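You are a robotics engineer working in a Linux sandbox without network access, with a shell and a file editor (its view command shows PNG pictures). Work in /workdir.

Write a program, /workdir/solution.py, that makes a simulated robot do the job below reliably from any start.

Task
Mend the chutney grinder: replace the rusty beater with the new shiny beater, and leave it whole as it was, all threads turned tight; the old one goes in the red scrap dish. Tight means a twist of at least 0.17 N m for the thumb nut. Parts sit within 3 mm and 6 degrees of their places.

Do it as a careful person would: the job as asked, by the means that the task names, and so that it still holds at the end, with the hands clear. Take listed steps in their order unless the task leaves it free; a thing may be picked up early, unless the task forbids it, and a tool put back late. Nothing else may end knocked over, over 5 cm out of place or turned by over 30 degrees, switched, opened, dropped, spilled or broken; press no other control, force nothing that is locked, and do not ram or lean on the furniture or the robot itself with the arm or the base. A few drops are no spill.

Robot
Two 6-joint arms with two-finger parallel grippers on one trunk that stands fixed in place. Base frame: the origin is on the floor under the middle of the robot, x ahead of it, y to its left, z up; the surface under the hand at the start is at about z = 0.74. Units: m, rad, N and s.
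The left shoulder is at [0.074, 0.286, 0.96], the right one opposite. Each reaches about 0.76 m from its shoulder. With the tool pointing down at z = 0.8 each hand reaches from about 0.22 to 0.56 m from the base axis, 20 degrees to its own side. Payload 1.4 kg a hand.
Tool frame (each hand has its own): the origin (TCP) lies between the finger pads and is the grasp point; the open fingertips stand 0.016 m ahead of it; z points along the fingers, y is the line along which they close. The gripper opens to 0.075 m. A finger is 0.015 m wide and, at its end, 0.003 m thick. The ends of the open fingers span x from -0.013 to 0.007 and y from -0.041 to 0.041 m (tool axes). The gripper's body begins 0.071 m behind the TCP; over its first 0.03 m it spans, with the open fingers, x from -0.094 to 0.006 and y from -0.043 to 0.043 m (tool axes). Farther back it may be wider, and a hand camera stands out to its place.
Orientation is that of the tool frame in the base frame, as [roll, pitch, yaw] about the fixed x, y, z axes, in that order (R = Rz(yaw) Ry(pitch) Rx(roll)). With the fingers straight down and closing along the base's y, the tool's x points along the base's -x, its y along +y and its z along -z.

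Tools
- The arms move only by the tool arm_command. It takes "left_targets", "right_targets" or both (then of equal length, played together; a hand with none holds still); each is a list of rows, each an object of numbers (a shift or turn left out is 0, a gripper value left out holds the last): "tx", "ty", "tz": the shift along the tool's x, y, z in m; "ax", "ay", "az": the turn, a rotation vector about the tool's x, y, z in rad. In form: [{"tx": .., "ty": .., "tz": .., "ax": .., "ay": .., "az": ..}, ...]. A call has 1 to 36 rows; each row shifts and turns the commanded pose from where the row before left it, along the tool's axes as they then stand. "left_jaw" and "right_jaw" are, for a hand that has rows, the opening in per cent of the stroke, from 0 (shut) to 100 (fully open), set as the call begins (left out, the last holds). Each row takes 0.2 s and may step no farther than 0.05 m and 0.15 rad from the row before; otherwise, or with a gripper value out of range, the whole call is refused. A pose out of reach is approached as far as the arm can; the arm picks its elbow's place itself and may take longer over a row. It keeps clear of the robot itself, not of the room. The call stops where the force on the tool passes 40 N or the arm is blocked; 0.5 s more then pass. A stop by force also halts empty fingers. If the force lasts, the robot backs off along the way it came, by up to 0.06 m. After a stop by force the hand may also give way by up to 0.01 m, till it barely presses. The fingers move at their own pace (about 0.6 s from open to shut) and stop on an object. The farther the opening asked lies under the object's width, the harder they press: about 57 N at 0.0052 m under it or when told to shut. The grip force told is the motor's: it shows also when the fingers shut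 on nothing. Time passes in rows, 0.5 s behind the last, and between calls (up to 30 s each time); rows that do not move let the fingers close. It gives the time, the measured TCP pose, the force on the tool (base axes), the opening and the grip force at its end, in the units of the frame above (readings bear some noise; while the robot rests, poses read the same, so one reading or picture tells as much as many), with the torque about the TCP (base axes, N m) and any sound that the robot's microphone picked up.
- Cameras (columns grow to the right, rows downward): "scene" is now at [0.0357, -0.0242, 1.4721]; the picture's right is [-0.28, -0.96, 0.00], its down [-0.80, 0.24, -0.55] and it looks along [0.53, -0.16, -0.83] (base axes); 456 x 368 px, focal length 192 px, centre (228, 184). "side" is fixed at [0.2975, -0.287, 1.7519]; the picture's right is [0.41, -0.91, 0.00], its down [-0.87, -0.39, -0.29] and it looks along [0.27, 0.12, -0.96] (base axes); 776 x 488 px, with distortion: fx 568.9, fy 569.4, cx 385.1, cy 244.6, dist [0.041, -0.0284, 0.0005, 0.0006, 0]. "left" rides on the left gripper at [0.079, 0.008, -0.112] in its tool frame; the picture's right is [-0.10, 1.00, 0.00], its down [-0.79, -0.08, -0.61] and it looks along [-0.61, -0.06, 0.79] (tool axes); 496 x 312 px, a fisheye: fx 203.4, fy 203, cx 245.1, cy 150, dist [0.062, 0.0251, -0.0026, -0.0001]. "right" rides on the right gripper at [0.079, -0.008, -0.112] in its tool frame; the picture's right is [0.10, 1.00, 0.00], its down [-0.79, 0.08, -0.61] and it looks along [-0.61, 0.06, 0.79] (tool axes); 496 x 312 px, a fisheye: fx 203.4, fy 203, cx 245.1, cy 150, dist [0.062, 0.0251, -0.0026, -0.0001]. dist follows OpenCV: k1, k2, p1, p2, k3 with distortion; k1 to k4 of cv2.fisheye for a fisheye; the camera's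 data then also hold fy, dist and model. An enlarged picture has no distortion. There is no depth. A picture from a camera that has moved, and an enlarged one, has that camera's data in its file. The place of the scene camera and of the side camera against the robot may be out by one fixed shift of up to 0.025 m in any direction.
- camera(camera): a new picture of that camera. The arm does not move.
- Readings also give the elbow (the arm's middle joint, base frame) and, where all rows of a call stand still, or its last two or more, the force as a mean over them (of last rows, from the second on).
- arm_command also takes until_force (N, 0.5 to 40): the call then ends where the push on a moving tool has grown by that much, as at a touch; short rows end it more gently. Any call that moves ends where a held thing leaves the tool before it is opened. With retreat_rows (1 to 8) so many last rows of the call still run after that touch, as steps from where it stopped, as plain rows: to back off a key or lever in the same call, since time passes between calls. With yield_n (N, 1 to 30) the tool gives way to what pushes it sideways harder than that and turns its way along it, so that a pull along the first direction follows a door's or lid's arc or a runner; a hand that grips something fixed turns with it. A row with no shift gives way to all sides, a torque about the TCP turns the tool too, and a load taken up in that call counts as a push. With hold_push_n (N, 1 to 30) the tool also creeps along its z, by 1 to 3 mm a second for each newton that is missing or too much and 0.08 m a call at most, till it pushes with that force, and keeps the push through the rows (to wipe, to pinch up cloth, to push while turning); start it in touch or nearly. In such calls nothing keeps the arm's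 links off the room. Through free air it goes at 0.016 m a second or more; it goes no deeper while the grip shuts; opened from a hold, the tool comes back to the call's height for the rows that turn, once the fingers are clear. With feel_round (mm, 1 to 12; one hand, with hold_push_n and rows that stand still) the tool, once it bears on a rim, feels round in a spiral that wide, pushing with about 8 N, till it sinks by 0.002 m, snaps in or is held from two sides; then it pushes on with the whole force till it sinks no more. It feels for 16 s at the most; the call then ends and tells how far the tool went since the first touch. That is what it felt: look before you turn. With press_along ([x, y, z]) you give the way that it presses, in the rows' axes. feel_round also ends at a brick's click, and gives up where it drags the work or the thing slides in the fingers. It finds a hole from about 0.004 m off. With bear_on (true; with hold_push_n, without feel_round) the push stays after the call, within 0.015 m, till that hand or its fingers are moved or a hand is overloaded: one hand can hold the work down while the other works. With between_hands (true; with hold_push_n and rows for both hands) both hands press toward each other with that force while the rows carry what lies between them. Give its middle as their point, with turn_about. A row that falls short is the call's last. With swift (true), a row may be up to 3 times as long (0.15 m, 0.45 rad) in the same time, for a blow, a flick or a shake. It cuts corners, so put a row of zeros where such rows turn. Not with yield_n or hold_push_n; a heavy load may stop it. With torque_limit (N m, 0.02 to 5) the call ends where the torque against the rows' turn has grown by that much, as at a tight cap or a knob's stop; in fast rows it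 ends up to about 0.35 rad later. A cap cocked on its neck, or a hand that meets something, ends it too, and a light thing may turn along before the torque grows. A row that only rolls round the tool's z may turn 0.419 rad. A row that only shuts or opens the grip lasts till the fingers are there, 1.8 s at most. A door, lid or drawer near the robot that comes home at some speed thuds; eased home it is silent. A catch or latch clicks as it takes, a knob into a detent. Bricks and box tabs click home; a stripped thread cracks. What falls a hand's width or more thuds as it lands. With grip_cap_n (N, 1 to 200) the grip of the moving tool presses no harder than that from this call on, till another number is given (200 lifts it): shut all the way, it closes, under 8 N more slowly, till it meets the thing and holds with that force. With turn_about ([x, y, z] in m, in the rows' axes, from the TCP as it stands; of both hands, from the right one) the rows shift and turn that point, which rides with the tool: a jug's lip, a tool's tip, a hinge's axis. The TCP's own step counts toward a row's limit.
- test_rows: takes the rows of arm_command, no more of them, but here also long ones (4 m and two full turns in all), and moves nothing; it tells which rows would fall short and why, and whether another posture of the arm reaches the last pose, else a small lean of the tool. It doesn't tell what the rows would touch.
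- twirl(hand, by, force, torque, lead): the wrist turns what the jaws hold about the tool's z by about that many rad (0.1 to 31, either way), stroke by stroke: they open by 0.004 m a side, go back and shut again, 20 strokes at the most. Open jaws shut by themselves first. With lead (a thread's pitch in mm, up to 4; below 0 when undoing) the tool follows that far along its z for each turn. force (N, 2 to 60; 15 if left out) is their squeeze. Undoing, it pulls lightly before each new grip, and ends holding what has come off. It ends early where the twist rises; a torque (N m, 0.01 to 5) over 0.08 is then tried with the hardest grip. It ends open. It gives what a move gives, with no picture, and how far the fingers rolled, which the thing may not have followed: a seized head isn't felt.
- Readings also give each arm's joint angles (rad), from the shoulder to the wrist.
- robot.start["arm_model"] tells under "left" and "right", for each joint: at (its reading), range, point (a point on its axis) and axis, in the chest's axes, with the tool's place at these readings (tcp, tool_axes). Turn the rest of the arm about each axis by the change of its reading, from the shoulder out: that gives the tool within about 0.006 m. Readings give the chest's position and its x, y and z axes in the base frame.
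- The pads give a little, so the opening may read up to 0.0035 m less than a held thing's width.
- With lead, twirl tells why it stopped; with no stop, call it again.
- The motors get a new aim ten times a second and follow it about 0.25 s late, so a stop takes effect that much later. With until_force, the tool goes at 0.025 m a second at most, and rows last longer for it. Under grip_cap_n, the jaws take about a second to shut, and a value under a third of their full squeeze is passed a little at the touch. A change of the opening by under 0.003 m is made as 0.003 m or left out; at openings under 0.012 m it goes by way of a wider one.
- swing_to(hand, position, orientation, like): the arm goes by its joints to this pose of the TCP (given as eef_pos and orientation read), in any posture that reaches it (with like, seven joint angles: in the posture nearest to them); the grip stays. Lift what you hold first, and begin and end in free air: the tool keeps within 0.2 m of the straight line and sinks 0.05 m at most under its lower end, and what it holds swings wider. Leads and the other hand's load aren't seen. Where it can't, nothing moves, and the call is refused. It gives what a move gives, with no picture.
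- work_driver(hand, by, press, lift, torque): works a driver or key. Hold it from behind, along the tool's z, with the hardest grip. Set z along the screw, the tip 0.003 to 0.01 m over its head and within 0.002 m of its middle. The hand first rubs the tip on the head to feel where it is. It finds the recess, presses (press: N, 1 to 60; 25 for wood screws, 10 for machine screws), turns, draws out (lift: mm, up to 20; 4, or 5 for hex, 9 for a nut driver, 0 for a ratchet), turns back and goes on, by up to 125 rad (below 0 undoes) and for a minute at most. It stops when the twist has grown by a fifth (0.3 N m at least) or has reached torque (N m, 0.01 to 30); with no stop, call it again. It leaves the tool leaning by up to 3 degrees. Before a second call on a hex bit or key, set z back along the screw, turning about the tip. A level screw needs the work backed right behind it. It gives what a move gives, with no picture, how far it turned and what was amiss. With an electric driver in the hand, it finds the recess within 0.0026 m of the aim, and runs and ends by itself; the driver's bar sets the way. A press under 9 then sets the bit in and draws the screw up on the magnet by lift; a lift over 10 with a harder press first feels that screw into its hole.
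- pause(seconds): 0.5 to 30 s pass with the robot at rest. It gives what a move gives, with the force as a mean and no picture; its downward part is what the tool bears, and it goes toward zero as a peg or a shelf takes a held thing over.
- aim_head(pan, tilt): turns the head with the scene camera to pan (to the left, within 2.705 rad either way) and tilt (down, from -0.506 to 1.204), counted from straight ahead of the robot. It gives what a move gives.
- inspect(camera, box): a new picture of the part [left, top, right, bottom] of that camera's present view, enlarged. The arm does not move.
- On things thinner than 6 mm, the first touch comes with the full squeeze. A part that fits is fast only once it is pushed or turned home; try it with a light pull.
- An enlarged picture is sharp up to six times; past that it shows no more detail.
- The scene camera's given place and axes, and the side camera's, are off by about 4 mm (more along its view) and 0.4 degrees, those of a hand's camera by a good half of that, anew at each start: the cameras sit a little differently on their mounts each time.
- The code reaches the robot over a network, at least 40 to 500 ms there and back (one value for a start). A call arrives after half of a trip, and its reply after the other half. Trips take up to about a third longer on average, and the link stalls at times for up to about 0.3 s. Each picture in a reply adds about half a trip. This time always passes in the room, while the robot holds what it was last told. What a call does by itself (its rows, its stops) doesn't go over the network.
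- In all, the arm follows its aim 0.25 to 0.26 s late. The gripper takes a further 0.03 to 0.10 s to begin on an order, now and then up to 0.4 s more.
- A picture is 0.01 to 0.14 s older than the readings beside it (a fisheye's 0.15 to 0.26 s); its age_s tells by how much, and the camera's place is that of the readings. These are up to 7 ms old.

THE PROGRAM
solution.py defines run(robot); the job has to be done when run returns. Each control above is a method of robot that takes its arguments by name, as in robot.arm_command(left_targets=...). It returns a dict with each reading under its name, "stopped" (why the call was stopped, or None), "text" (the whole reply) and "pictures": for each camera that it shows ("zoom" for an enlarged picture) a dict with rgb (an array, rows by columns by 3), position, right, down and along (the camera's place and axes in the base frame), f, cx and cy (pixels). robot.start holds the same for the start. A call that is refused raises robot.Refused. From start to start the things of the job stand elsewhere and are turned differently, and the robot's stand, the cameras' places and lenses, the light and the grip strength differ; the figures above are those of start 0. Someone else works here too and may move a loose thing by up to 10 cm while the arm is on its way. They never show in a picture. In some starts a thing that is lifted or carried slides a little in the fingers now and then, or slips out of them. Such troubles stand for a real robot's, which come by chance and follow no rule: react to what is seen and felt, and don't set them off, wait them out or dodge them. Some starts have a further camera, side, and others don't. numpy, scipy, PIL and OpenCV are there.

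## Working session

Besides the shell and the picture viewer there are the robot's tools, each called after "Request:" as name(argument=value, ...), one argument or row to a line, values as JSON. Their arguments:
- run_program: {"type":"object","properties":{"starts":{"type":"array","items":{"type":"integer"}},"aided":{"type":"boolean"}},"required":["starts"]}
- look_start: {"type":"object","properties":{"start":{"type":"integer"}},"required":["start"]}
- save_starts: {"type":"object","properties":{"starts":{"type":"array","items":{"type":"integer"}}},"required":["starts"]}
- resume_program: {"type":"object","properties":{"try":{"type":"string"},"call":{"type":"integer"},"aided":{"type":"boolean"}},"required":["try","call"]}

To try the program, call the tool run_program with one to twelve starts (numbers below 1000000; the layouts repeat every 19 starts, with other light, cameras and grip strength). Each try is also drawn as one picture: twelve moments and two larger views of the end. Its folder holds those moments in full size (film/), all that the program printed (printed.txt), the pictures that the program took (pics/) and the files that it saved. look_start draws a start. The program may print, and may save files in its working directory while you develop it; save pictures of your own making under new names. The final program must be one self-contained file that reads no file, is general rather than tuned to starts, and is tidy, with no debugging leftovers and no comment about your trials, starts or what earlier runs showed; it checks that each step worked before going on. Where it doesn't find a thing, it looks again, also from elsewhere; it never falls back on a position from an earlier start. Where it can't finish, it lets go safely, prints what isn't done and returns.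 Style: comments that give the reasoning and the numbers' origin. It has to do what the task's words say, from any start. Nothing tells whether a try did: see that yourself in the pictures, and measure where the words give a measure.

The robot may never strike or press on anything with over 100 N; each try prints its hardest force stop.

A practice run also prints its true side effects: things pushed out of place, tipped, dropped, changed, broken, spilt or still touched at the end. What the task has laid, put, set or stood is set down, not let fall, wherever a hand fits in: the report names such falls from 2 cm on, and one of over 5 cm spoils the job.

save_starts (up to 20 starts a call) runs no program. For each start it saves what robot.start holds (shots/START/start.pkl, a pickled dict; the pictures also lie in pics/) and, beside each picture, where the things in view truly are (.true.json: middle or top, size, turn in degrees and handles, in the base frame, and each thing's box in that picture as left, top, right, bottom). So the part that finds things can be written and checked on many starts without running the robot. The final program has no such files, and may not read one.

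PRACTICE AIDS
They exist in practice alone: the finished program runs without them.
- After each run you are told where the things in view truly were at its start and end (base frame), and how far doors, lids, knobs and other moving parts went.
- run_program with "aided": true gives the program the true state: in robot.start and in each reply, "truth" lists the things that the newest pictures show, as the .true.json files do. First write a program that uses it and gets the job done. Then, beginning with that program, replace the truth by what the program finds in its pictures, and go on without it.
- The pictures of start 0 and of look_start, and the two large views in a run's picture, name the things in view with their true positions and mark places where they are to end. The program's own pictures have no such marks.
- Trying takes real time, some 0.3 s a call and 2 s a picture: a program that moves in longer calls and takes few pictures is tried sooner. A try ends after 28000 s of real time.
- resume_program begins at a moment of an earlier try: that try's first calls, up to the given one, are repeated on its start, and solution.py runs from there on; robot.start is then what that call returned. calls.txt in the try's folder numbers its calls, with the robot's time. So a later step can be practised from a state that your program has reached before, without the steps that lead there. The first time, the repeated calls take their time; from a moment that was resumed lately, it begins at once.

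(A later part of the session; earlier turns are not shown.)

```bash
cd /workdir && sed -n 1,330p src/p8_job.py
```

```text
# ---------------------------------------------------------------- the job

WORK_YAW = np.radians(133)      # at work, the jar's handle points to the left arm
HANDLE_WIDTH = 0.021
PITCH, NUT_TURNS = 0.00125, 6   # the stud is M8, with 7.5 mm of thread in the nut
LEANS = (0.2, 0.0, 0.35, 0.5, 0.6, 0.7, 0.75, 0.8, 0.85, 0.9, 0.95)


def handle_yaw(yaw):
    """Counted so that the handle swings round by the robot's side, where nothing stands."""
    return wrap(yaw + 1.9) - 1.9


class Job:
    """The jar is light and loose, so the left hand holds its handle while the right one does the work."""

    def __init__(self, robot):
        self.bench = Bench()
        self.left, self.right = (Hand(robot, hand, self.bench) for hand in ("left", "right"))
        self.home = None        # where the jar stood
        self.views = []         # the right hand's pictures of the whole bench
        self.undone = 0.0       # turns by which the nut stands off its seat
        self.slips = 0

    def steps(self):
        bench = self.bench
        return [("look round", self.look_round),
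                ("lay the shiny beater ready", self.lay_new_beater_ready),
                ("bring the jar between the hands", self.bring_jar),
                ("hold the jar", self.hold_jar),
                ("take off the lid", lambda: self.put_on_tray(bench.lid)),
                ("take off the thumb nut", lambda: self.put_on_tray(bench.nut)),
                ("take off the collar", lambda: self.put_on_tray(bench.collar)),
                ("put the rusty beater in the scrap dish", self.scrap_old_beater),
                ("fit the shiny beater", self.fit_new_beater),
                ("fit the collar", self.fit_collar),
                ("screw on the thumb nut", self.screw_on_nut),
                ("tighten the thumb nut", self.tighten_nut),
                ("shut the lid", self.shut_lid),
                ("put the jar back", self.put_jar_back)]

    def attempt(self, step):
        """Does a step; where a part slips out of the fingers, recovers it and begins the step again."""
        while self.slips < 10:
            try:
                return step()
            except Slipped as slip:
                dbg("NOTE", slip)  # DEV
                self.slips += 1
                (self.recover_lid if slip.part is self.bench.lid else self.recover)(slip.part)
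        raise Failed("the parts keep slipping out of the fingers")

    def recover_lid(self, lid):
        hand, stud, below = self.right, self.bench.stud, lid.at
        hand.grip(lid.width + 0.016)
        hand.rise(0.04)
        lid.lost = True
        if flat_distance(below.p, stud.at.p) < 0.07:
            lid.put(stud.at.p + self.seat(lid) * UP, below.R, in_jar=True)
            if hand.view(lid, 0.01):
                return
            lid.put(below.p, below.R)
        hand.find(lid)

    def recover(self, part):
        """Finds a fallen part. Unless it is back on the stud or stands upright, moves it to the tray,
        turning it up by as much as the hand can lean; one that is upside down takes two such moves.
        Once out of the jar, the rusty beater goes straight to the dish, where it may lie any way up."""
        hand, bench, stirred = self.right, self.bench, False
        for _ in range(10):
            hand.grip(part.width + 0.016)
            hand.rise(0.04)
            if stirred:
                self.look_at_handle()
            hand.find_tumbled(part)
            if not part.tumbled or part is bench.old and bench.scrapped:
                break
            stirred |= bench.in_bowl(part.middle)
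            plan = hand.plan_tumbled_grasp(part)
            log_plan(hand, part, plan)  # DEV
            if plan is None:
                raise Failed(f"the {part.name} has fallen where the fingers can't get at it")
            hand.travel(*hand.above(plan.p, plan.R, 0.04), plan.detail[1] + TIGHT)
            with suppress(Slipped):
                if hand.close_on(part, plan, plan.detail[1] + TIGHT):
                    hand.rise(0.03, step=0.007)
                    if part is bench.old and not bench.in_bowl(part.middle):
                        hand.set_down(self.into_dish, bench.dish)
                    else:
                        hand.set_down(self.on_tray, bench.tray)
        else:
            raise Failed(f"the {part.name} can't be stood up again")
        if stirred and bench.new.in_jar:        # the fall and the fingers have turned the blades out of line
            again = [self.fit_new_beater]
            if bench.collar.in_jar:
                again = [lambda: self.put_on_tray(bench.collar), self.fit_new_beater, self.fit_collar]
            for step in again:
                self.attempt(step)

    def let_go_safely(self):
        """After a failure: sets down what the right hand holds, frees the jar and takes both hands away."""
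        hand = self.right

        def empty_hand():       # a part that can't be set down stays in the fingers rather than fall
            if hand.held and not hand.held.in_jar:
                return hand.set_down(self.on_tray, self.bench.tray)
            hand.held = None
            hand.grip(min(hand.width + 0.016, 0.075))
            hand.rise(0.05)

        for move in (empty_hand, hand.park, self.release_jar):
            try:
                move()
            except (Failed, hand.robot.Refused) as trouble:
                print("While letting go:", trouble)

    # ------------------------------------------------------------ getting ready

    def look_round(self):
        """Where a round of pictures doesn't show enough, the next is taken from higher up, looking farther out."""
        for hand in (self.right, self.left):
            hand.swing(hand.parked, down(0.0))
        for farther in (0.0, 0.15):
            with suppress(Failed):
                return self.take_stock(farther)
        self.take_stock(0.3)

    def take_stock(self, farther):
        """Fits both arms' errors and finds the jar, the tray and the dish."""
        bench, views = self.bench, {}
        for hand in (self.left, self.right):
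            views[hand] = hand.survey(farther)
            agreeing = hand.errors.fit(views[hand])
            dbg("calibration", hand.hand, agreeing, np.degrees(hand.errors.x[:6]).round(2), hand.errors.x[6:].round(4))  # DEV
            hand.aim_here()
            hand.swing(hand.parked, down(0.0))
            if agreeing < 500:
                raise Failed(f"the {hand.hand} hand's pictures don't show enough to place it by")
        # The arms' frames are out by some millimetres in height, and the trunk leans by about a degree.
        # The tray's wide rim tells what is level and how high the table is; the left hand, which
        # hardly sees the tray, takes its height from the jar.
        tray = self.spot(bench.tray, views[self.right], 0.03)
        for hand, foot in ((self.right, tray.p), (self.left, self.spot(bench.jar, views[self.left], 0.03).p)):
            hand.errors.level(foot, tray.R[:, 2])
            hand.aim_here()
            for view in views[hand]:
                hand.errors.place(view)
        self.views = views[self.right]
        for thing in (bench.jar, bench.tray, bench.dish):
            thing.at = self.spot(thing, self.views, 0.002)
            thing.at.p[2] = TABLE_Z
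        bench.limit = bench.tray.at.p[1] - 0.12

    def spot(self, thing, views, tilt):
        """Finds a large thing anywhere on the bench, from the survey's pictures."""
        sightings = locate(thing, views, np.array([0.55, -0.15, TABLE_Z]), 0.25, [0.005] * 3 + [tilt, tilt, 0.1])
        log_sighting(self.right, thing, None, sightings)  # DEV
        if sightings[0].fit < SURE:
            raise Failed(f"the {thing.name} is nowhere to be seen")
        return sightings[0]

    def on_tray(self):
        """Plans to set the held part at its own place on the tray, else near to that, else on the bare bench."""
        bench, part, tray = self.bench, self.right.held, self.bench.tray.at.p
        places = {bench.lid: (0, -0.04, 0), bench.nut: (-0.085, 0.07, 0), bench.collar: (-0.04, 0.07, 0)}
        own = tray + places.get(part, (0.04, 0.06, 0))
        near = [own + (x, y, 0) for x, y in product(np.arange(-6, 7) * 0.015, repeat=2)]
        beyond = [tray + (x, y, 0) for x, y in product(np.arange(11) * 0.03, repeat=2)]
        return (self.on_one_of([p for p in near if bench.lies_in(bench.tray, p, 0.018 + min(part.radius, 0.05))], own)
                or self.on_one_of([p for p in beyond if bench.level(p) == TABLE_Z], own))

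    def on_one_of(self, spots, wished):
        hand, part, plans = self.right, self.right.held, []
        for p in spots:
            p = at_height(p, self.bench.level(p))
            if all(room_between(p + part.outline, other.placed_posts()) > 0.012 for other in self.bench.lying_besides(part)):
                for roll in np.arange(-3, 4) * 0.3:
                    cost, yaw = 6 * flat_distance(p, wished) + 0.1 * abs(roll), hand.azimuth(p) + roll
                    if part.tumbled:
                        ways = [hand.laying(p, down(yaw, lean)) for lean in np.arange(-8, 9) * 0.15]
                        plans += [way._replace(cost=way.cost + 0.3 * cost) for way in ways]
                    else:       # the upright part is turned so that the hand stands at this yaw
                        plans.append(Plan(cost, *hand.pose_for(p, rot_z(yaw - yaw_of(hand.hold.R.T))), None))
        return hand.best_of(plans, part.width + 0.016)

    def pick_anyhow(self, part):
        hand = self.right
        if part.in_jar:
            self.take_out(part)
        elif hand.grasp(part, lambda: hand.plan_grasp(part, LEANS)):
            hand.rise(0.02, step=0.007)
        else:
            raise Failed(f"the {part.name} lies out of reach")

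    def put_on_tray(self, part):
        self.pick_anyhow(part)
        self.right.set_down(self.on_tray, self.bench.tray)

    def lay_new_beater_ready(self):
        """It lies so far off that the hand must lean to reach it; from the tray it can be taken upright."""
        hand, bench, new = self.right, self.bench, self.bench.new
        if new.at is None:
            sheet = Sheet((0.4, bench.limit), (0.85, 0.2), 0.002)
            guesses = [guess for guess in search(BEATER, self.views, sheet, TABLE_Z, count=200)
                       if bench.level(guess.p) == TABLE_Z and room_between(guess.p[None], bench.posts()) > 0.025]
            log_sighting(hand, new, None, guesses[:4])  # DEV
            new.at = guesses[0] if guesses else bench.dish.at       # only where the search begins
            hand.find(new)
        self.put_on_tray(new)

    def come_over_fin(self, grip):
        """Goes to just over the lid's fin, as this hand's own camera shows it. False if the grip can't reach it."""
        hand, jar = grip.hand, self.bench.jar
        (self.left if hand is self.right else self.right).park()
        for _ in range(3):
            before = jar.at
            if grip.margin(before.p, before.yaw) < 0:
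                break
            hand.travel(*hand.above(*grip.pose(before.p, before.yaw), 0.045), 0.04)
            if not hand.sight(jar, 0.03):
                hand.find(jar)
            elif flat_distance(jar.at.p, before.p) < 0.02 and abs(wrap(jar.at.yaw - before.yaw)) < 0.15:
                return True
        return False

    def slide_jar(self, goal, goal_yaw):
        jar, goal, goal_yaw = self.bench.jar, at_height(goal, 0), handle_yaw(goal_yaw)
        for _ in range(10):
            start, yaw = at_height(jar.at.p, 0), handle_yaw(jar.at.yaw)
            if flat_distance(start, goal) < 0.015 and abs(yaw - goal_yaw) < 0.12:
                return
            grip, end, end_yaw = plan_slide((self.right, self.left), (start, yaw), (goal, goal_yaw))
            dbg("jar move", grip.hand.hand, False, grip.flip, grip.lean, start, yaw, "->", end, end_yaw)  # DEV
            if self.come_over_fin(grip):
                self.slide_once(grip, end, end_yaw)
        raise Failed("the jar doesn't slide to where it should")

    def slide_once(self, grip, end, end_yaw):
        """Takes the fin and slides the jar toward that place and turn, as far as the joints allow."""
        hand, jar = grip.hand, self.bench.jar
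        start, yaw = at_height(jar.at.p, 0), handle_yaw(jar.at.yaw)
        n = int(max(abs(end_yaw - yaw) / 0.08, flat_distance(start, end) / 0.008)) + 2
        way = [(start + (end - start) * share, yaw + (end_yaw - yaw) * share) for share in np.arange(n + 1) / n]
        way = list(takewhile(lambda station: grip.margin(*station) > 0, way))
        if len(way) < 3:
            return
        poses = [grip.pose(*station) for station in way]
        hand.move(*hand.above(*poses[0], 0.025))
        if hand.move(*poses[0], step=0.008, rest=1):
            hand.settle(0.001, tries=3)
            if abs(hand.grip(0) - self.bench.lid.width) < 0.003:
                self.home = self.home or jar.at
                if "pop" in hand.heard:
                    self.snap_lid_back(hand)
                # Taking most of the jar's weight lets it slide without tipping; lifting it would pull the lid off.
                hand.follow([(p + 0.002 * UP, R) for p, R in poses] + poses[-1:], rest=1)
                hand.settle(0.0015, tries=2, upright=False)
                p, R = hand.pose()
                jar.at = Sighting(at_height(way[-1][0] + p - poses[-1][0], TABLE_Z), rot_z(yaw_of(R) - grip.flip))
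        hand.grip(0.04)
        hand.rise(0.045)
        if not hand.sight(jar, 0.03):
            hand.find(jar)

    @staticmethod
    def snap_lid_back(hand):
        """Jaws that shut a little askew on the fin can lever the lid open; it would then turn without the jar."""
        p = hand.p
        for _ in range(8):      # at 1 mm to 1 or 2 N, this goes up to some 35 N
            if not hand.move(hand.p - 0.003 * UP, rest=2) or "snap" in hand.heard:
                break
        if "snap" not in hand.heard:
            hand.grip(0.04)
            raise Failed("the lid has come open in the fingers and doesn't snap shut again")
        hand.move(p)

    @property
    def work_place(self):
        """The tray lies at the bench's front edge, and the jar's foot must stay on the bench."""
        tray = self.bench.tray.at.p
        return np.array([max(0.41, tray[0] - 0.045), max(-0.09, tray[1] + 0.22), 0])

    def bring_jar(self):
        self.slide_jar(self.work_place, WORK_YAW)

    def hold_jar(self):
        """The left hand takes the handle almost level, which leaves the room over the jar free."""
        hand, bench, jar = self.left, self.bench, self.bench.jar
        for _ in range(4):
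            self.right.park()
            if not (hand.overlook(jar.at.p + LID_SEAT * UP, 0.07) and hand.sight(jar, 0.03)):
                hand.find(jar)
            if flat_distance(jar.at.p, self.work_place) > 0.03 or abs(wrap(jar.at.yaw - WORK_YAW)) > 0.2:
                self.bring_jar()
                continue
            p, R = at_height(jar.at.p + 0.11 * heading(jar.at.yaw), 0.82), down(jar.at.yaw + np.pi, 1.2)
            hand.travel(p + 0.065 * UP, R, 0.05)
            if hand.move(p, R, step=0.01, rest=1):
                hand.settle(0.0015, tries=3)
                if abs(hand.grip(0) - HANDLE_WIDTH) < 0.003:
                    outline = (p + np.r_[body_points(hand.width), finger_points(hand.width)] @ R.T - jar.at.p) @ jar.at.R
                    bench.holder = Thing("left hand", None, [(x, y, 0.004, z) for x, y, z in outline])
                    bench.holder.at = jar.at
                    return self.look_into_jar()
                hand.grip(0.05)
            hand.rise(0.065)
        raise Failed("the left hand gets no hold of the jar's handle")

    def hover_over_jar(self):
        """From here the right hand's camera has the held jar's rim and handle in full view."""
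        jar = self.bench.jar.at
        p, R = grasp_pose(jar.p + (LID_SEAT + self.bench.lid.grip) * UP, jar.yaw + np.pi, 0)
        self.right.travel(*self.right.above(p, R, 0.04), 0.03)

    def look_into_jar(self):
        """The two arms' frames differ by up to 2 cm, so the right hand places the held jar for itself."""
        hand, bench, jar = self.right, self.bench, self.bench.jar
        self.hover_over_jar()
        if not hand.sight(jar, 0.03):
            hand.find(jar)
        bench.holder.at, bench.stud.at = jar.at, Sighting(jar.at.p + STUD_FOOT * UP, np.eye(3))
        jar.reshape(OPEN_JAR, OPEN_JAR_POSTS)       # from here on the lid counts as a part by itself
        for part in (bench.lid, bench.nut, bench.collar, bench.old):
            part.put(bench.stud.at.p + self.seat(part) * UP, rot_z(jar.at.yaw), in_jar=True)

    def look_at_handle(self):
        """Working the nut turns and shifts the held jar a little; the beater and the lid line up with its handle."""
        hand, jar = self.right, self.bench.jar.at
        middle = jar.p + LID_SEAT * UP + 0.03 * heading(jar.yaw)
        starts = [Sighting(jar.p, rot_z(jar.yaw + off)) for off in np.arange(-6, 7) * 0.035]
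```

```bash
cd /workdir && sed -n 278,360p src/p6_bench.py; echo -------; sed -n 1,233p src/p3_arm.py
```

```text
class Hand(Arm):
    """An arm that knows what stands on the bench and what it holds."""

    def __init__(self, robot, hand, bench):
        super().__init__(robot, hand)
        self.bench, self.held, self.parked = bench, None, np.array([0.27, 0.31 * self.side, 1.0])
        self.hold, self.hold_width = None, 0.0      # the held part's pose in the tool's axes; the jaws' reading

    def _send(self, rows, jaw=None, **options):
        done = super()._send(rows, jaw, **options)
        if self.held and self.width < 0.5 * self.hold_width:
            part, p = self.held, self.held_at().p
            self.held = None
            part.put(at_height(p, self.bench.level(p)), np.eye(3))
            raise Slipped(part)
        return done

    def held_at(self, pose=None):
        p, R = pose or self.pose()
        return Sighting(p + R @ self.hold.p, R @ self.hold.R)

    def pose_for(self, p, R):
        """The tool pose that brings the held part to this pose."""
        R = R @ self.hold.R.T
        return p - R @ self.hold.p, R

    def laying(self, spot, R):
        """A plan to lay the held part at the spot with the hand turned so, at a cost for its tilt and for a fall."""
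        part, fingers = self.held, (finger_points(self.width) @ R[2]).min()
        at = self.held_at((np.zeros(3), R))
        lowest = at.p[2] + (part.outline @ at.R[2]).min()
        p = at_height(spot - at.p - part.height / 2 * at.R[:, 2], spot[2] - min(lowest, fingers))
        return Plan(2 * at.tilt + 100 * max(lowest - fingers, 0), p, R, None)

    def covers(self):
        solids = super().covers()
        for solid in self.held.loose_shape.solids if self.held else ():
            normals = solid[:, :3] @ self.hold.R.T
            solids.append(np.c_[normals, solid[:, 3] + normals @ self.hold.p + 0.001])
        return solids

    # ------------------------------------------------------------ finding room

    def clearance(self, poses, opening, ignoring=(), touching=False):
        """The least distance between the hand, with what it holds, and all else, over these poses.

        `touching` allows the fingers and what they hold down onto the bench.
        """
        posts, body = self.bench.posts([self.held, *ignoring]), body_points(opening)
        outline = np.r_[body, finger_points(opening)]
        if self.held:
            outline = np.r_[outline, self.hold.p + self.held.outline @ self.hold.R.T]
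        least = np.inf
        for p, R in poses:
            points = p + outline @ R.T
            least = min(least, room_between(points, posts), points[:, 1].min() - self.bench.limit,
                        points[:len(body) if touching else None, 2].min() - TABLE_Z)
        return least

    def best_of(self, plans, opening, ignoring=()):
        """The plan with most room less its cost, or None. 0.3 rad for each joint and 12 mm all round is ample."""
        best, best_worth = None, -np.inf
        plans = [plan._replace(cost=plan.cost + 0.03 * np.linalg.norm(turn_of(self.R.T @ plan.R))) for plan in plans]
        for plan in sorted(plans, key=lambda plan: plan.cost):
            room = min(self.margin(plan.p, plan.R) / 0.3, 1)
            if room > 0 and room - plan.cost > best_worth:
                room = min(room, (self.clearance([(plan.p, plan.R)], opening, ignoring, True) - 0.001) / 0.012)
                if room > 0 and room - plan.cost > best_worth:
                    best, best_worth = plan, room - plan.cost
            if 1 - plan.cost <= best_worth:
                break
        return best

    def drawn_in(self, p, R, margin):
        """The pose, moved toward the shoulder as far as it takes to leave the joints this margin."""
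        for pull in np.arange(0, 0.1, 0.002):
            nearer = p - pull * heading(self.azimuth(p))
            if self.margin(nearer, R) > margin - 1e-6:
                return nearer, R
        return p, R

    def above(self, p, R, rise):
        return self.drawn_in(p + rise * UP, R, min(0.1, self.margin(p, R)))
-------
# ---------------------------------------------------------------- moving an arm

STILL = {"tx": 0.0}


def read_pose(reply, hand):
    return (np.array(reply[hand + "_eef_pos"], float),
            Rotation.from_euler("xyz", reply[hand + "_orientation"]).as_matrix())


def between(a, b, share):
    return a[0] + share * (b[0] - a[0]), a[1] @ turn(share * turn_of(a[1].T @ b[1]))


def pieces(a, b, step, angle):
    return int(max(1, np.ceil(np.linalg.norm(b[0] - a[0]) / step),
                   np.ceil(np.linalg.norm(turn_of(a[1].T @ b[1])) / angle)))


def rows_between(a, b):
    """Rows for arm_command from pose a to pose b, inside its limits of 0.05 m and 0.15 rad a row."""
    n = pieces(a, b, 0.048, 0.145)
    rows = []
    for i in range(n):
        (p0, R0), (p1, R1) = between(a, b, i / n), between(a, b, (i + 1) / n)
        values = np.r_[R0.T @ (p1 - p0), turn_of(R0.T @ R1)]
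        rows.append(dict(zip(("tx", "ty", "tz", "ax", "ay", "az"), map(float, values))))
    return rows


class Arm:
    """One arm, driven in true coordinates. p and R are its aim; pose() tells where it has got to."""

    def __init__(self, robot, hand):
        self.robot, self.hand, self.side = robot, hand, SIDE[hand]
        self.reply, self.steady = robot.start, True
        self.lens = View(robot.start["pictures"][hand])
        self.errors = ArmErrors(hand, read_pose(robot.start, hand), self.lens)
        self.aim_here()

    # ------------------------------------------------------------ readings

    def pose(self):
        raw = read_pose(self.reply, self.hand)
        q = inverse(self.hand, *raw)
        if q is None:       # only noise can put a reading beyond the stretched arm
            q = self.joint_angles()
        return self.errors.tool(q)

    def joint_angles(self):
        """As read; the third of the seven is not a joint of this arm."""
        return np.array(self.reply[self.hand + "_joint angles"])[[0, 1, 3, 4, 5, 6]]

    def aim_here(self):
        """After a stop the hand's aim is where it stands; the robot is told so before the next move."""
        self.p, self.R = self.pose()
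        self.unsure = True

    @property
    def width(self):
        return self.reply[self.hand + "_width"]

    @property
    def force(self):
        return np.array(self.reply.get(self.hand + "_mean force", self.reply[self.hand + "_ft_force"]))

    @property
    def torque(self):
        return np.array(self.reply[self.hand + "_torque"])

    def margin(self, p, R):
        """How far the nearest joint stays from its stop at this pose (rad); negative if out of reach."""
        q = self.errors.joints_for(np.asarray(p, float), R)
        if q is None:
            return -1.0
        # The stops hold for the readings and for the true angles alike. The elbow is straight at
        # 0.24 rad; under 0.5 rad the arm wanders by centimetres and friction reads as a large force.
        both = np.array([q, q + self.errors.x[:6]])
        return float(min((both - JOINT_LOW).min(), (JOINT_HIGH - both).min(), both[:, 2].min() - 0.5))

    @property
    def heard(self):
        return " ".join(line for line in self.reply["text"].splitlines() if line.startswith("heard"))

    def azimuth(self, p):
        base = shoulder(self.hand)
        return np.arctan2(p[1] - base[1], p[0] - base[0])

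    # ------------------------------------------------------------ motion

    def _send(self, rows, jaw=None, **options):
        if jaw is not None:
            options[self.hand + "_jaw"] = float(np.clip(jaw / 0.075 * 100, 0, 100))
        self.steady = rows[-1] is STILL
        for first in range(0, len(rows), 36):
            self.reply = self.robot.arm_command(**{self.hand + "_targets": rows[first:first + 36]}, **options)
            log_call(self, rows[first:first + 36], options)  # DEV
            if self.reply["stopped"] or "out of reach" in self.reply["text"]:
                self.aim_here()
                return False
        return True

    def _rows_through(self, joint_path):
        rows = []
        for q in joint_path:
            p, R = forward(self.hand, q)
            command = (p + self.trim, R)
            rows += rows_between(self.command, command)
            self.command = command
        return rows

    def _joints(self, p, R):
        q = self.errors.joints_for(p, R)
        if q is None or min((q - JOINT_LOW).min(), (JOINT_HIGH - q).min()) < -0.15:
            raise Failed(f"the {self.hand} hand can't reach {np.round(p, 3)}")
        return np.clip(q, JOINT_LOW + 0.002, JOINT_HIGH - 0.002)

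    def line(self, start, goal, step=0.025, angle=0.12):
        """Poses along the straight way; the last joint's roll is spread evenly and never passes its stop."""
        joints = [self.errors.joints_for(*pose) for pose in (start, goal)]
        rolls = np.array([(self.joint_angles() if q is None else q)[5] * self.side for q in joints])
        bare = [(p, R @ rot_z(roll)) for (p, R), roll in zip((start, goal), rolls)]
        n = max(pieces(start, goal, step, angle), int(abs(rolls[1] - rolls[0]) / 0.14))
        poses = [between(*bare, share) + (share,) for share in np.arange(1, n + 1) / n]
        return [(p, R @ rot_z(-np.interp(share, (0, 1), rolls))) for p, R, share in poses]

    def follow(self, poses, wait=0, rest=0, **options):
        """Moves the aim through the poses, between still rows; False if the call was stopped on the way."""
        if self.unsure:
            self.reset()
        if flat_distance(self.p, poses[-1][0]) > 0.01:
            self.trim = np.zeros(3)
        path = [self._joints(*pose) for pose in poses]
        self.p, self.R = poses[-1]
        return self._send([STILL] * wait + self._rows_through(path) + [STILL] * rest, **options)

    def move(self, p=None, R=None, step=0.025, angle=0.12, **options):
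        goal = (self.p if p is None else np.array(p, float), self.R if R is None else R)
        return self.follow(self.line((self.p, self.R), goal, step, angle), **options)

    def swing(self, p, R, rest=0, **options):
        """Move by the joints, for free air: unlike a straight line, it can't run into a joint's stop."""
        if self.unsure:
            self.reset()
        p = np.array(p, float)
        a, b = inverse(self.hand, *self.command), self._joints(p, R)
        if a is None:
            a = self.joint_angles()
        n = max(pieces((self.p, self.R), (p, R), 0.03, 0.13), int(np.abs(b - a).max() / 0.13) + 1)
        self.p, self.R, self.trim = p, R, np.zeros(3)
        return self._send(self._rows_through([a + (b - a) * (i + 1) / n for i in range(n)]) + [STILL] * rest,
                          **options)

    def reset(self):
        """Gives the robot the aim afresh, as a pose: rows only add to an aim that it keeps to itself."""
        q = self.errors.joints_for(self.p, self.R)
        self.command = forward(self.hand, np.clip(self.joint_angles() if q is None else q, JOINT_LOW, JOINT_HIGH))
        self.trim, self.unsure = np.zeros(3), False
        try:
            self.reply = self.robot.swing_to(
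                hand=self.hand, position=self.command[0].tolist(), like=self.reply[self.hand + "_joint angles"],
                orientation=Rotation.from_matrix(self.command[1]).as_euler("xyz").tolist())
        except self.robot.Refused:
            dbg("   refused")  # DEV
            self.command = read_pose(self.reply, self.hand)
        log_call(self, [1], {"swing": 1})  # DEV

    def settle(self, within=0.0006, tries=4, upright=True):
        """Friction leaves the hand up to 3 mm off its aim; in free air, nudges it the rest of the way."""
        for _ in range(tries):
            miss = (self.p - self.pose()[0]) * [1, 1, upright]
            if np.linalg.norm(miss) < within:
                return
            self.trim = np.clip(self.trim + 0.75 * miss, -0.005, 0.005)
            if not self.move(rest=1):
                return

    def grip(self, opening, **options):
        self._send([STILL] * 3, jaw=opening, **options)
        return self.width

    # ------------------------------------------------------------ looking

    def covers(self):
        """The solids, in the tool's axes, that hide part of the camera's view."""
        return gripper_solids(self.width)

    def lens_at(self, p, R):
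        """The camera as it would stand at this tool pose."""
        place, axes = self.errors.camera_in_tool()
        self.lens.p, self.lens.R, self.lens.tool, self.lens.covers = p + R @ place, R @ axes, (p, R), self.covers()
        return self.lens

    def look(self, at=None, radius=0.0):
        """A picture from the hand's camera: the whole view, or enlarged round a point."""
        if not self.steady:     # the picture is 0.2 s older than its pose, and the arm trails by 0.25 s
            self._send([STILL])
        if at is None:
            reply = self.robot.camera(camera=self.hand)
        else:
            lens = self.lens_at(*self.pose())
            # A box under 84 px would be enlarged more than the six times that are sharp.
            half = np.clip(radius * lens.f[0] / np.linalg.norm(at - lens.p), 42, 150)
            middle = np.clip(lens.project(at), half, lens.size - half)
            box = [int(v) for v in np.r_[middle - half, middle + half]]
            reply = self.robot.inspect(camera=self.hand, box=box)
        view = self.errors.place(View(reply["pictures"][self.hand if at is None else "zoom"]))
        view.covers = self.covers()
        log_view(self, view, reply.get("truth"))  # DEV
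        return view

    # Poses for fitting the arm's errors: distance and bearing (toward the robot's middle) from the
    # arm's base, height, and the hand's yaw (from that bearing), lean and sideways tilt. Between them
    # they turn every joint well; all keep 0.06 m over the jar's lid and look at the table.
    SURVEY = [(0.24, 0.05, 0.99, 0.0, 0.0, 0.0), (0.40, 0.05, 0.97, -0.5, 0.35, 0.0),
              (0.44, 0.15, 0.96, 0.5, 0.3, -0.3), (0.38, 0.10, 0.96, 1.4, 0.0, -0.2),
              (0.22, 0.30, 0.96, 0.9, -0.2, 0.0), (0.25, 0.70, 0.97, 0.1, 0.0, 0.35),
              (0.38, 0.75, 0.96, 0.4, 0.15, 0.0), (0.42, 0.60, 0.96, -0.5, 0.3, 0.3),
              (0.38, 0.65, 0.96, -1.5, 0.0, 0.2), (0.24, 0.75, 0.96, -1.1, -0.25, 0.0),
              (0.30, 0.40, 1.02, -0.4, 0.3, -0.35), (0.33, 0.35, 0.96, 0.0, 0.0, 0.0)]

    def survey(self, farther):
        """Pictures of the table from all the survey poses, with the camera raised by `farther` (rad)."""
        views = []
        for distance, bearing, z, yaw, lean, tilt in self.SURVEY:
            bearing *= -self.side
            p = at_height(shoulder(self.hand) + distance * heading(bearing), z + 0.1 * farther)
            R = down(bearing - self.side * yaw, lean + farther) @ rot_x(self.side * tilt)
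            if self.margin(p, R) > 0 and self.swing(p, R, rest=2):
                views.append(self.look())
        return views
```

```bash
cd /workdir && sed -n 330,659p src/p8_job.py; cat src/p9_run.py
```

```text
        starts = [Sighting(jar.p, rot_z(jar.yaw + off)) for off in np.arange(-6, 7) * 0.035]
        self.hover_over_jar()
        for bearing in (0.6, 0.0, -0.6):
            view = hand.look(middle, 0.1)
            found = strongest(refine(OPEN_JAR, [view], start, [0.004] * 5 + [0.1], 0.006) for start in starts)
            log_sighting(hand, self.bench.jar, view, [found])  # DEV
            if found.fit > SURE:
                jar.p, jar.R = found.p + RIM * (found.R[:, 2] - UP), rot_z(found.yaw)       # upright under its rim
                return self.bench.centre_jar_on(jar.p)
            hand.overlook(middle, 0.08, bearing)

    def release_jar(self):
        if self.bench.holder:
            self.bench.holder = None
            self.left.grip(0.05)
            self.left.rise(0.07, step=0.012)
            self.left.park()

    # ------------------------------------------------------------ taking apart

    def seat(self, part):
        """How high over the flange the part's foot is when it is in the jar."""
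        bench = self.bench
        return {bench.collar: BEATER_HEIGHT, bench.nut: BEATER_HEIGHT + COLLAR_HEIGHT + PITCH * self.undone,
                bench.lid: LID_SEAT - STUD_FOOT}.get(part, 0.0)

    @property
    def free_yaws(self):
        """The yaws at which the right hand's broad side stays clear of the left hand."""
        yaw = wrap(self.bench.jar.at.yaw - WORK_YAW) + WORK_YAW
        return yaw - 3.65, yaw - 1.0

    def take_out(self, part):
        """Takes a part from its place in the jar and lifts it clear."""
        hand, bench = self.right, self.bench
        if part is bench.lid:
            self.pull_lid()
        elif part is bench.nut:
            self.unscrew_nut()
        else:
            self.grasp_on_stud(part, lambda: hand.plan_grasp(part, (part.lean,), self.free_yaws, 0))
            self.lift_off_stud()

    def pull_lid(self):
        hand, lid, yaw = self.right, self.bench.lid, self.bench.jar.at.yaw
        if not hand.grasp(lid, lambda: hand.plan_grasp(lid, (lid.lean,), (yaw + 2.6, yaw + 3.7))):
            raise Failed("the lid is out of reach")
        for _ in range(10):
            hand.rise(0.003, rest=1)
            if "pop" in hand.heard:
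                break
        if not hand.rise(0.015, step=0.005, rest=2) or hand.force[2] < -8:
            hand.move(*hand.pose_for(lid.at.p, lid.at.R), step=0.005)
            raise Failed("the lid doesn't come off")
        lid.in_jar = False

    def grasp_on_stud(self, part, planner):
        part.put(self.bench.stud.at.p + self.seat(part) * UP, part.at.R, in_jar=True)
        if not self.right.grasp(part, planner):
            raise Failed(f"there is no way to take hold of the {part.name}")

    def lift_off_stud(self):
        hand = self.right
        if not hand.rise(self.bench.stud.at.p[2] + STUD_HEIGHT + 0.01 - hand.held_at().p[2], step=0.006):
            raise Failed(f"the {hand.held.name} sticks on the stud")
        hand.held.in_jar = False

    def nut_pose(self, yaw):
        return grasp_pose(self.bench.nut.at.p + self.bench.nut.grip * UP, yaw, 0.0)

    def grasp_nut(self, yaw):
        nut = self.bench.nut
        self.grasp_on_stud(nut, lambda: Plan(0, *self.nut_pose(yaw), (nut.at.p, nut.width)))

    def nut_is_free(self):
        """Pulls at the nut. In free air the motors read 4 N at most; on its thread it lifts the jar."""
        hand, p = self.right, self.right.p
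        for _ in range(4):
            hand.move(hand.p + 0.004 * UP, rest=2)
            if hand.force[2] < -6.5:
                hand.move(p, step=0.005)
                return False
        self.undone, self.bench.nut.in_jar = NUT_TURNS, False
        return True

    def unscrew_nut(self):
        hand, nut, (first, last) = self.right, self.bench.nut, self.free_yaws
        self.grasp_nut(first)
        for stroke in range(1, 25):
            self.undone += (last - first) / (2 * np.pi)
            nut.at.p[2] += PITCH * (last - first) / (2 * np.pi)
            hand.move(*self.nut_pose(last), angle=0.14)
            if self.undone > NUT_TURNS - 1.5 and self.nut_is_free():
                return
            self.regrip_nut(first, look=stroke % 4 == 0)
        raise Failed("the thumb nut doesn't come off")

    def regrip_nut(self, yaw, look):
        hand, nut = self.right, self.bench.nut
        hand.held = None
        hand.move(*self.nut_pose(yaw), angle=0.14, jaw=nut.width + 0.014, wait=2)
        if look:
            hand.reset()
            if hand.sight(nut, 0.005):
                hand.move(*self.nut_pose(yaw))
        if abs(hand.grip(0) - nut.width) > 0.002:
            hand.grip(nut.width + 0.014)
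            hand.rise(0.04)
            return self.grasp_nut(yaw)
        p, R = hand.pose()
        hand.held, hand.hold = nut, Sighting((nut.at.p - p) @ R * [1, 0, 1], R.T)

    def into_dish(self):
        """Plans to set the held beater in the dish. Leaning further for reach lets one blade touch first."""
        hand, dish, plans = self.right, self.bench.dish.at, []
        outline, azimuth = hand.held.outline, hand.azimuth(dish.p)
        for roll, lean, short in product(np.arange(-6, 7) * 0.1, np.arange(0.2, 1.11, 0.05), (0, 0.005, 0.01, 0.015)):
            R = down(azimuth + roll, lean) @ hand.hold.R
            rise = -(outline @ R[2]).min()
            p = dish.p - short * heading(azimuth) + (FLOOR + rise) * UP
            if np.abs((p + outline @ R.T - dish.p) @ dish.R)[:, :2].max() < 0.043:
                plans.append(Plan(25 * rise + 10 * short, *hand.pose_for(p, R), rise))
        return hand.best_of(plans, hand.held.width + 0.016)

    def scrap_old_beater(self):
        hand, bench, old, dish = self.right, self.bench, self.bench.old, self.bench.dish
        for _ in range(4):
            if bench.scrapped:
                return
            self.pick_anyhow(old)
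            if not (hand.overlook(dish.at.p, dish.radius) and hand.sight(dish, 0.03)):
                hand.find(dish)
            hand.set_down(self.into_dish, dish)
            if not hand.sight(old, 0.03):
                self.recover(old)
        raise Failed("the rusty beater doesn't stay in the dish")

    # ------------------------------------------------------------ putting together

    def take_to_fit(self, part):
        """Takes the part with the hand at the lean that it needs in the jar, if need be by way of the tray."""
        hand = self.right
        if part.in_jar:
            return self.take_out(part)
        for _ in range(2):
            if hand.grasp(part, lambda: hand.plan_grasp(part, (part.lean,), dearest=0)):
                return hand.rise(0.02, step=0.007)
            self.put_on_tray(part)
        raise Failed(f"there is no way to take hold of the {part.name}")

    def take_anew(self, part):
        """For a part that has slid too far in the fingers."""
        self.right.set_down(self.on_tray, self.bench.tray)
        self.take_to_fit(part)

    def seated(self, yaw):
        """The hand's pose with the held part in its place. A round part is turned so that the hand
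        stands at the yaw; the beater is turned to it itself, or half a turn on."""
        hand, part = self.right, self.right.held
        to_hand = yaw_of(hand.hold.R.T)
        if isinstance(part, Beater):
            yaw += np.pi * (abs(wrap(yaw + to_hand - np.mean(self.free_yaws))) > np.pi / 2)
        else:
            yaw -= to_hand
        return hand.pose_for(self.bench.stud.at.p + self.seat(part) * UP, rot_z(yaw))

    def offer(self, part, under, yaws):
        """Brings the held part to 5 mm over the stud's tip, having looked at both. False if the part
        sits so badly in the fingers that the hand has no room to seat it at these yaws."""
        hand = self.right
        tip = (STUD_HEIGHT - self.seat(part)) * UP
        p, R = self.seated(yaws[0])
        hand.travel(p + tip + 0.035 * UP + R @ (0, 0.018, 0), R)       # from here the part doesn't hide the stud
        if not hand.sight(under, 0.008) and not hand.view(under, 0.015):
            raise Failed(f"the {under.name} is not in its place")
        if not hand.check_hold():
            return False
        poses = [self.seated(yaw) for yaw in yaws]
        dbg("NOTE room", min(hand.margin(*pose) for pose in poses), hand.clearance(poses, hand.width + 0.016, touching=True))  # DEV
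        if min(hand.margin(*pose) for pose in poses) < 0 or hand.clearance(poses, hand.width + 0.016) < -0.002:
            return False
        p, R = poses[0]
        hand.move(p + tip + 0.025 * UP, R)
        hand.move(p + tip + 0.006 * UP, R, step=0.008, rest=1)
        hand.settle(0.0007, upright=False)
        return True

    def fit(self, part, under, yaw):
        """Slides the beater or the collar down the stud."""
        hand, stud = self.right, self.bench.stud
        self.take_to_fit(part)
        for tries in range(6):
            if not self.offer(part, under, [yaw]):
                self.take_anew(part)
                continue
            (p, R), tip = self.seated(yaw), stud.at.p[2] + STUD_HEIGHT
            part.in_jar = True
            hand.move(hand.p - 0.015 * UP, step=0.003, rest=2)
            if hand.held_at().p[2] < tip - 0.004 and hand.move(p - 0.002 * UP, R, step=0.005, rest=2):
                if hand.pose()[0][2] < p[2] + 0.003:
                    hand.let_go(in_jar=True)
                    part.at.p = stud.at.p + self.seat(part) * UP
                    hand.rise(tip + 0.03 - hand.p[2])
                    return
            self.lift_off_stud()
            if tries % 2:
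                self.take_anew(part)
        raise Failed(f"the {part.name} doesn't go onto the stud")

    def fit_new_beater(self):
        """The low blades lie along the handle, as the old ones did; the nut will drag them back by a degree."""
        self.look_at_handle()
        self.fit(self.bench.new, self.bench.stud, self.bench.jar.at.yaw + 0.02)

    def fit_collar(self):
        self.fit(self.bench.collar, self.bench.new, np.mean(self.free_yaws) + 0.5)

    def start_nut(self):
        """Sets the nut on the stud and turns it till the thread holds it."""
        hand, bench, nut, (last, first) = self.right, self.bench, self.bench.nut, self.free_yaws
        self.take_to_fit(nut)
        yaws = np.linspace(first, last, 20)
        for tries in range(6):
            if not self.offer(nut, bench.collar, yaws):
                self.take_anew(nut)
                continue
            # Aiming 3 mm under the thread's start presses the nut on with some 10 N, so that it bites.
            poses = [(p - 0.003 * UP, R) for p, R in map(self.seated, yaws)]
            hand.move(*poses[0], step=0.003, rest=1)
            hand.follow(poses[1:])
            nut.put(at_height(bench.stud.at.p, hand.held_at().p[2]), np.eye(3), in_jar=True)
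            hand.move(at_height(hand.p, hand.pose()[0][2]))
            if not self.nut_is_free():
                return
            if tries % 2:
                self.take_anew(nut)
        raise Failed("the thumb nut doesn't take the thread")

    def screw_on_nut(self):
        hand, nut, (last, first) = self.right, self.bench.nut, self.free_yaws
        self.start_nut()
        for stroke in range(25):
            self.regrip_nut(first, look=stroke % 4 == 0)
            self.undone -= (first - last) / (2 * np.pi)
            nut.at.p[2] -= PITCH * (first - last) / (2 * np.pi)
            if not hand.move(*self.nut_pose(last), angle=0.14, torque_limit=0.15):
                if nut.at.p[2] < self.bench.stud.at.p[2] + BEATER_HEIGHT + COLLAR_HEIGHT + 0.003:
                    self.undone = 0.0
                    return
        raise Failed("the thumb nut doesn't come down on the collar")

    def tighten_nut(self):
        """Turns on in small steps to twice the 0.17 N m asked, for the wrist's friction blurs the reading."""
        hand, (last, first) = self.right, self.free_yaws
        if not hand.held:
            self.grasp_nut(first)
        hand.held = None
        hand.move(*self.nut_pose(first), angle=0.14, jaw=self.bench.nut.width + 0.014, wait=2)
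        friction = []
        for i in range(1, 5):
            hand.move(*self.nut_pose(first - 0.05 * i), rest=3)
            friction.append(hand.torque[2])
        friction, most = max(friction), 0
        self.regrip_nut(first - 0.2, look=False)
        for yaw in np.arange(first - 0.2, last, -0.04):
            hand.move(*self.nut_pose(yaw), rest=2)
            most = max(most, hand.torque[2] - friction)
            if most > 0.35:
                break
        dbg("twist", most, friction)  # DEV
        hand.let_go(in_jar=True)
        hand.rise(0.04)
        if not hand.sight(self.bench.nut, 0.005):
            hand.find(self.bench.nut)
        if most < 0.2:
            raise Failed("the thumb nut doesn't get tight")

    def shut_lid(self):
        hand, lid, jar = self.right, self.bench.lid, self.bench.jar
        self.look_at_handle()
        self.take_to_fit(lid)
        R = rot_z(jar.at.yaw)       # the tab goes over the handle
        # The plug finds its way in over some 6 mm each way; this is the middle of that patch, in the jar's axes.
        aim = np.array([0.0015, 0.001, -0.001])
        for _ in range(7):
            if self.press_lid_home(jar.at.p + LID_SEAT * UP + R @ aim, R):
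                hand.move(at_height(hand.p, hand.pose()[0][2]))
                hand.let_go(in_jar=True)
                hand.rise(0.045)
                jar.reshape(CLOSED_JAR, CLOSED_JAR_POSTS)
                if not hand.sight(jar):
                    hand.find(jar)
                return
            # The torque tells on which side the plug stands on the rim; the next aim lies away from there.
            bearing = np.arctan2(hand.torque[0], -hand.torque[1])
            dbg("NOTE lid stuck", aim, np.degrees(wrap(bearing - jar.at.yaw)), hand.force, hand.torque)  # DEV
            aim = np.clip(aim - 0.0025 * heading(bearing - jar.at.yaw), -0.006, 0.006)
            hand.rise(0.03, step=0.005)
        raise Failed("the lid doesn't snap shut")

    def press_lid_home(self, seat, R):
        """The lid's plug fits closely and cocks if set straight, so one edge goes in first. True if it snaps."""
        hand, side = self.right, R[:, 1]        # the edge nearest to the arm, so that the tilt adds to its reach

        def tilted(tilt, short, up):
            edge, tip = seat + 0.056 * side, turn(np.cross(UP, side) * tilt)
            return hand.pose_for(edge + tip @ (seat - edge) - short * side + up * UP, tip @ R)

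        hand.travel(*tilted(0.12, 0.006, 0.025))
        hand.check_hold()
        hand.move(*tilted(0.12, 0.006, 0.02))
        hand.settle(0.001)
        hand.move(*tilted(0.12, 0.006, 0.003), step=0.005)
        hand.move(*tilted(0.12, -0.002, 0.003), step=0.003, rest=2)
        hand.follow([tilted(tilt, -0.002, 0.0006 + 0.02 * tilt) for tilt in np.linspace(0.11, 0, 12)], rest=2)
        # The arm gives about 1 mm to 2 N, and the lid snaps at some 10 N. On the rim, the plug stands 5 mm high.
        for depth in np.arange(1, 6) * 0.003:
            on_rim = depth > 0.006 and hand.held_at().p[2] > seat[2] + 0.0045
            if "snap" in hand.heard or on_rim or not hand.move(*tilted(0, -0.001, -depth), step=0.002, rest=2):
                break
            dbg("   lid", depth, hand.held_at().p[2] - seat[2], hand.force, hand.heard)  # DEV
        return "snap" in hand.heard

    def put_jar_back(self):
        self.release_jar()
        self.slide_jar(self.home.p, self.home.yaw)
        for hand in (self.left, self.right):
            hand.park()


def run(robot):
    job = Job(robot)
    steps = job.steps()
    for done, (_, step) in enumerate(steps):
        try:
            job.attempt(step)
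        except (Failed, robot.Refused, np.linalg.LinAlgError) as trouble:
            job.let_go_safely()
            print(f"Stopped because {trouble}. Not done: {'; '.join(what for what, _ in steps[done:])}.")
            return
    print("The grinder has its new beater and is shut again; the rusty beater lies in the scrap dish.")
```

```bash
cd /workdir && grep -l "held thing left" runs/*/out.txt | wc -l; for f in $(grep -l "held thing left" runs/*/out.txt); do echo "== $f"; grep -B2 -A2 "held thing left" $f | cut -c1-50,100-230 | head -12; done 2>/dev/null | head -150
```

```text
5
== runs/043_start8/out.txt
  . r t131.4 n3  [ 0.5793 -0.1513  0.781 ] e [-0.3 [-0.01 -0.03 -0.04] w 0.0168 g 58.1 
  . r t132.5 n1 {'swing': 1} [ 0.5795 -0.1511  0.7 1.5 -1.9] T [ 0.02 -0.02 -0.02] w 0.0168 g 58.1 
  . r t134.5 n13  [ 0.545  -0.1771  0.7985] e [110T [0.   0.02 0.02] w 0.0 g 44.7 ['stopped in row 4 (right hand): the held thing left the tool; the commanded pose is now the measur
NOTE the shiny beater slipped out of the fingers
  . r t136.3 n3 {'jaw': 43.87} [ 0.5465 -0.1769  00.4 -0.1] T [0.03 0.   0.01] w 0.033 g 0.1 
== runs/046_start44/out.txt
  . r t589.3 n3  [ 0.3674 -0.2678  0.7789] e [ 1.4 [0.   0.02 0.02] w 0.0224 g 55.9 
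  . r t590.4 n1 {'swing': 1} [ 0.3674 -0.2677  0.7 0.4 -1.7] T [-0.02 -0.01  0.02] w 0.0224 g 55.5 
  . r t592.1 n19  [ 0.3656 -0.2669  0.8996] e [ -3.3 -1.9] T [ 0.01 -0.05  0.01] w 0.0 g 42.0 ['stopped in row 6 (right hand): the held thing left the tool; the commanded pose is no
NOTE the thumb nut slipped out of the fingers
  . r t593.6 n3 {'jaw': 51.73} [ 0.3659 -0.2669  0  -0.3 -0.5] T [ 0.02 -0.02  0.  ] w 0.039 g 0.0 
== runs/050_start57/out.txt
  . r t591.8 n3  [ 0.4891 -0.3788  0.7842] e [ 0.30.04 -0.05  0.  ] w 0.0168 g 57.3 
  . r t592.9 n1 {'swing': 1} [ 0.489  -0.3786  0.77 -1.6] T [-0.01 -0.02 -0.01] w 0.0168 g 56.8 
  . r t594.3 n20  [ 0.4884 -0.3786  0.8713] e [  8.1 -2.5] T [ 0.03 -0.02  0.  ] w 0.0 g 43.9 ['stopped in row 4 (right hand): the held thing left the tool; the commanded pose is no
NOTE the shiny beater slipped out of the fingers
  . r t595.8 n3 {'jaw': 43.87} [ 0.4885 -0.3788  00.2 -0.1] T [-0.02  0.02  0.02] w 0.033 g 0.2 
== runs/056_start10/out.txt
  . r t533.5 n5  [ 0.4198 -0.1127  0.8434] e [-0.9 [ 0.   -0.04 -0.01] w 0.0199 g 54.0 
  . r t535.6 n1 {'swing': 1} [ 0.4204 -0.1131  0.8-0.2 -2.2] T [-0.02 -0.05 -0.02] w 0.0199 g 54.2 
  . r t539.4 n20  [ 0.3144 -0.2977  0.8596] e [-1.0.01 0.08 0.02] w 0.0 g 41.5 ['stopped in row 17 (right hand): the held thing left the tool; the commanded pose is now the measured
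  . r t540.8 n3 {'jaw': 51.73} [ 0.3145 -0.2978  00.1 -0. ] T [-0.01 -0.01  0.02] w 0.039 g 0.0 
  . r t541.7 n1 {'swing': 1} [ 0.3145 -0.2978  0.81  0. ] T [-0.01  0.01  0.  ] w 0.039 g 0.1 
== runs/056_start8/out.txt
  . r t773.6 n3 {'jaw': 0.0} [ 0.3137 -0.2616  0.72  0.9] T [ 0.01 -0.01  0.01] w 0.0226 g 58.2 
  . r t775.0 n3  [ 0.3136 -0.2616  0.7782] e [ 0.7 [-0.05 -0.07 -0.04] w 0.0235 g 0.7 
  . r t776.0 n1 {'swing': 1} [ 0.3138 -0.2614  0.7 0.2  0.8] T [-0.04 -0.03 -0.02] w 0.0 g 44.8 ['stopped (right hand): the held thing left the tool; the commanded pose is now the m
  . r t780.8 n19  [ 0.3967 -0.0866  0.8788] e [ 1.-0.09 -0.03 -0.07] w 0.0 g 44.5 
NOTE the thumb nut slipped out of the fingers
```

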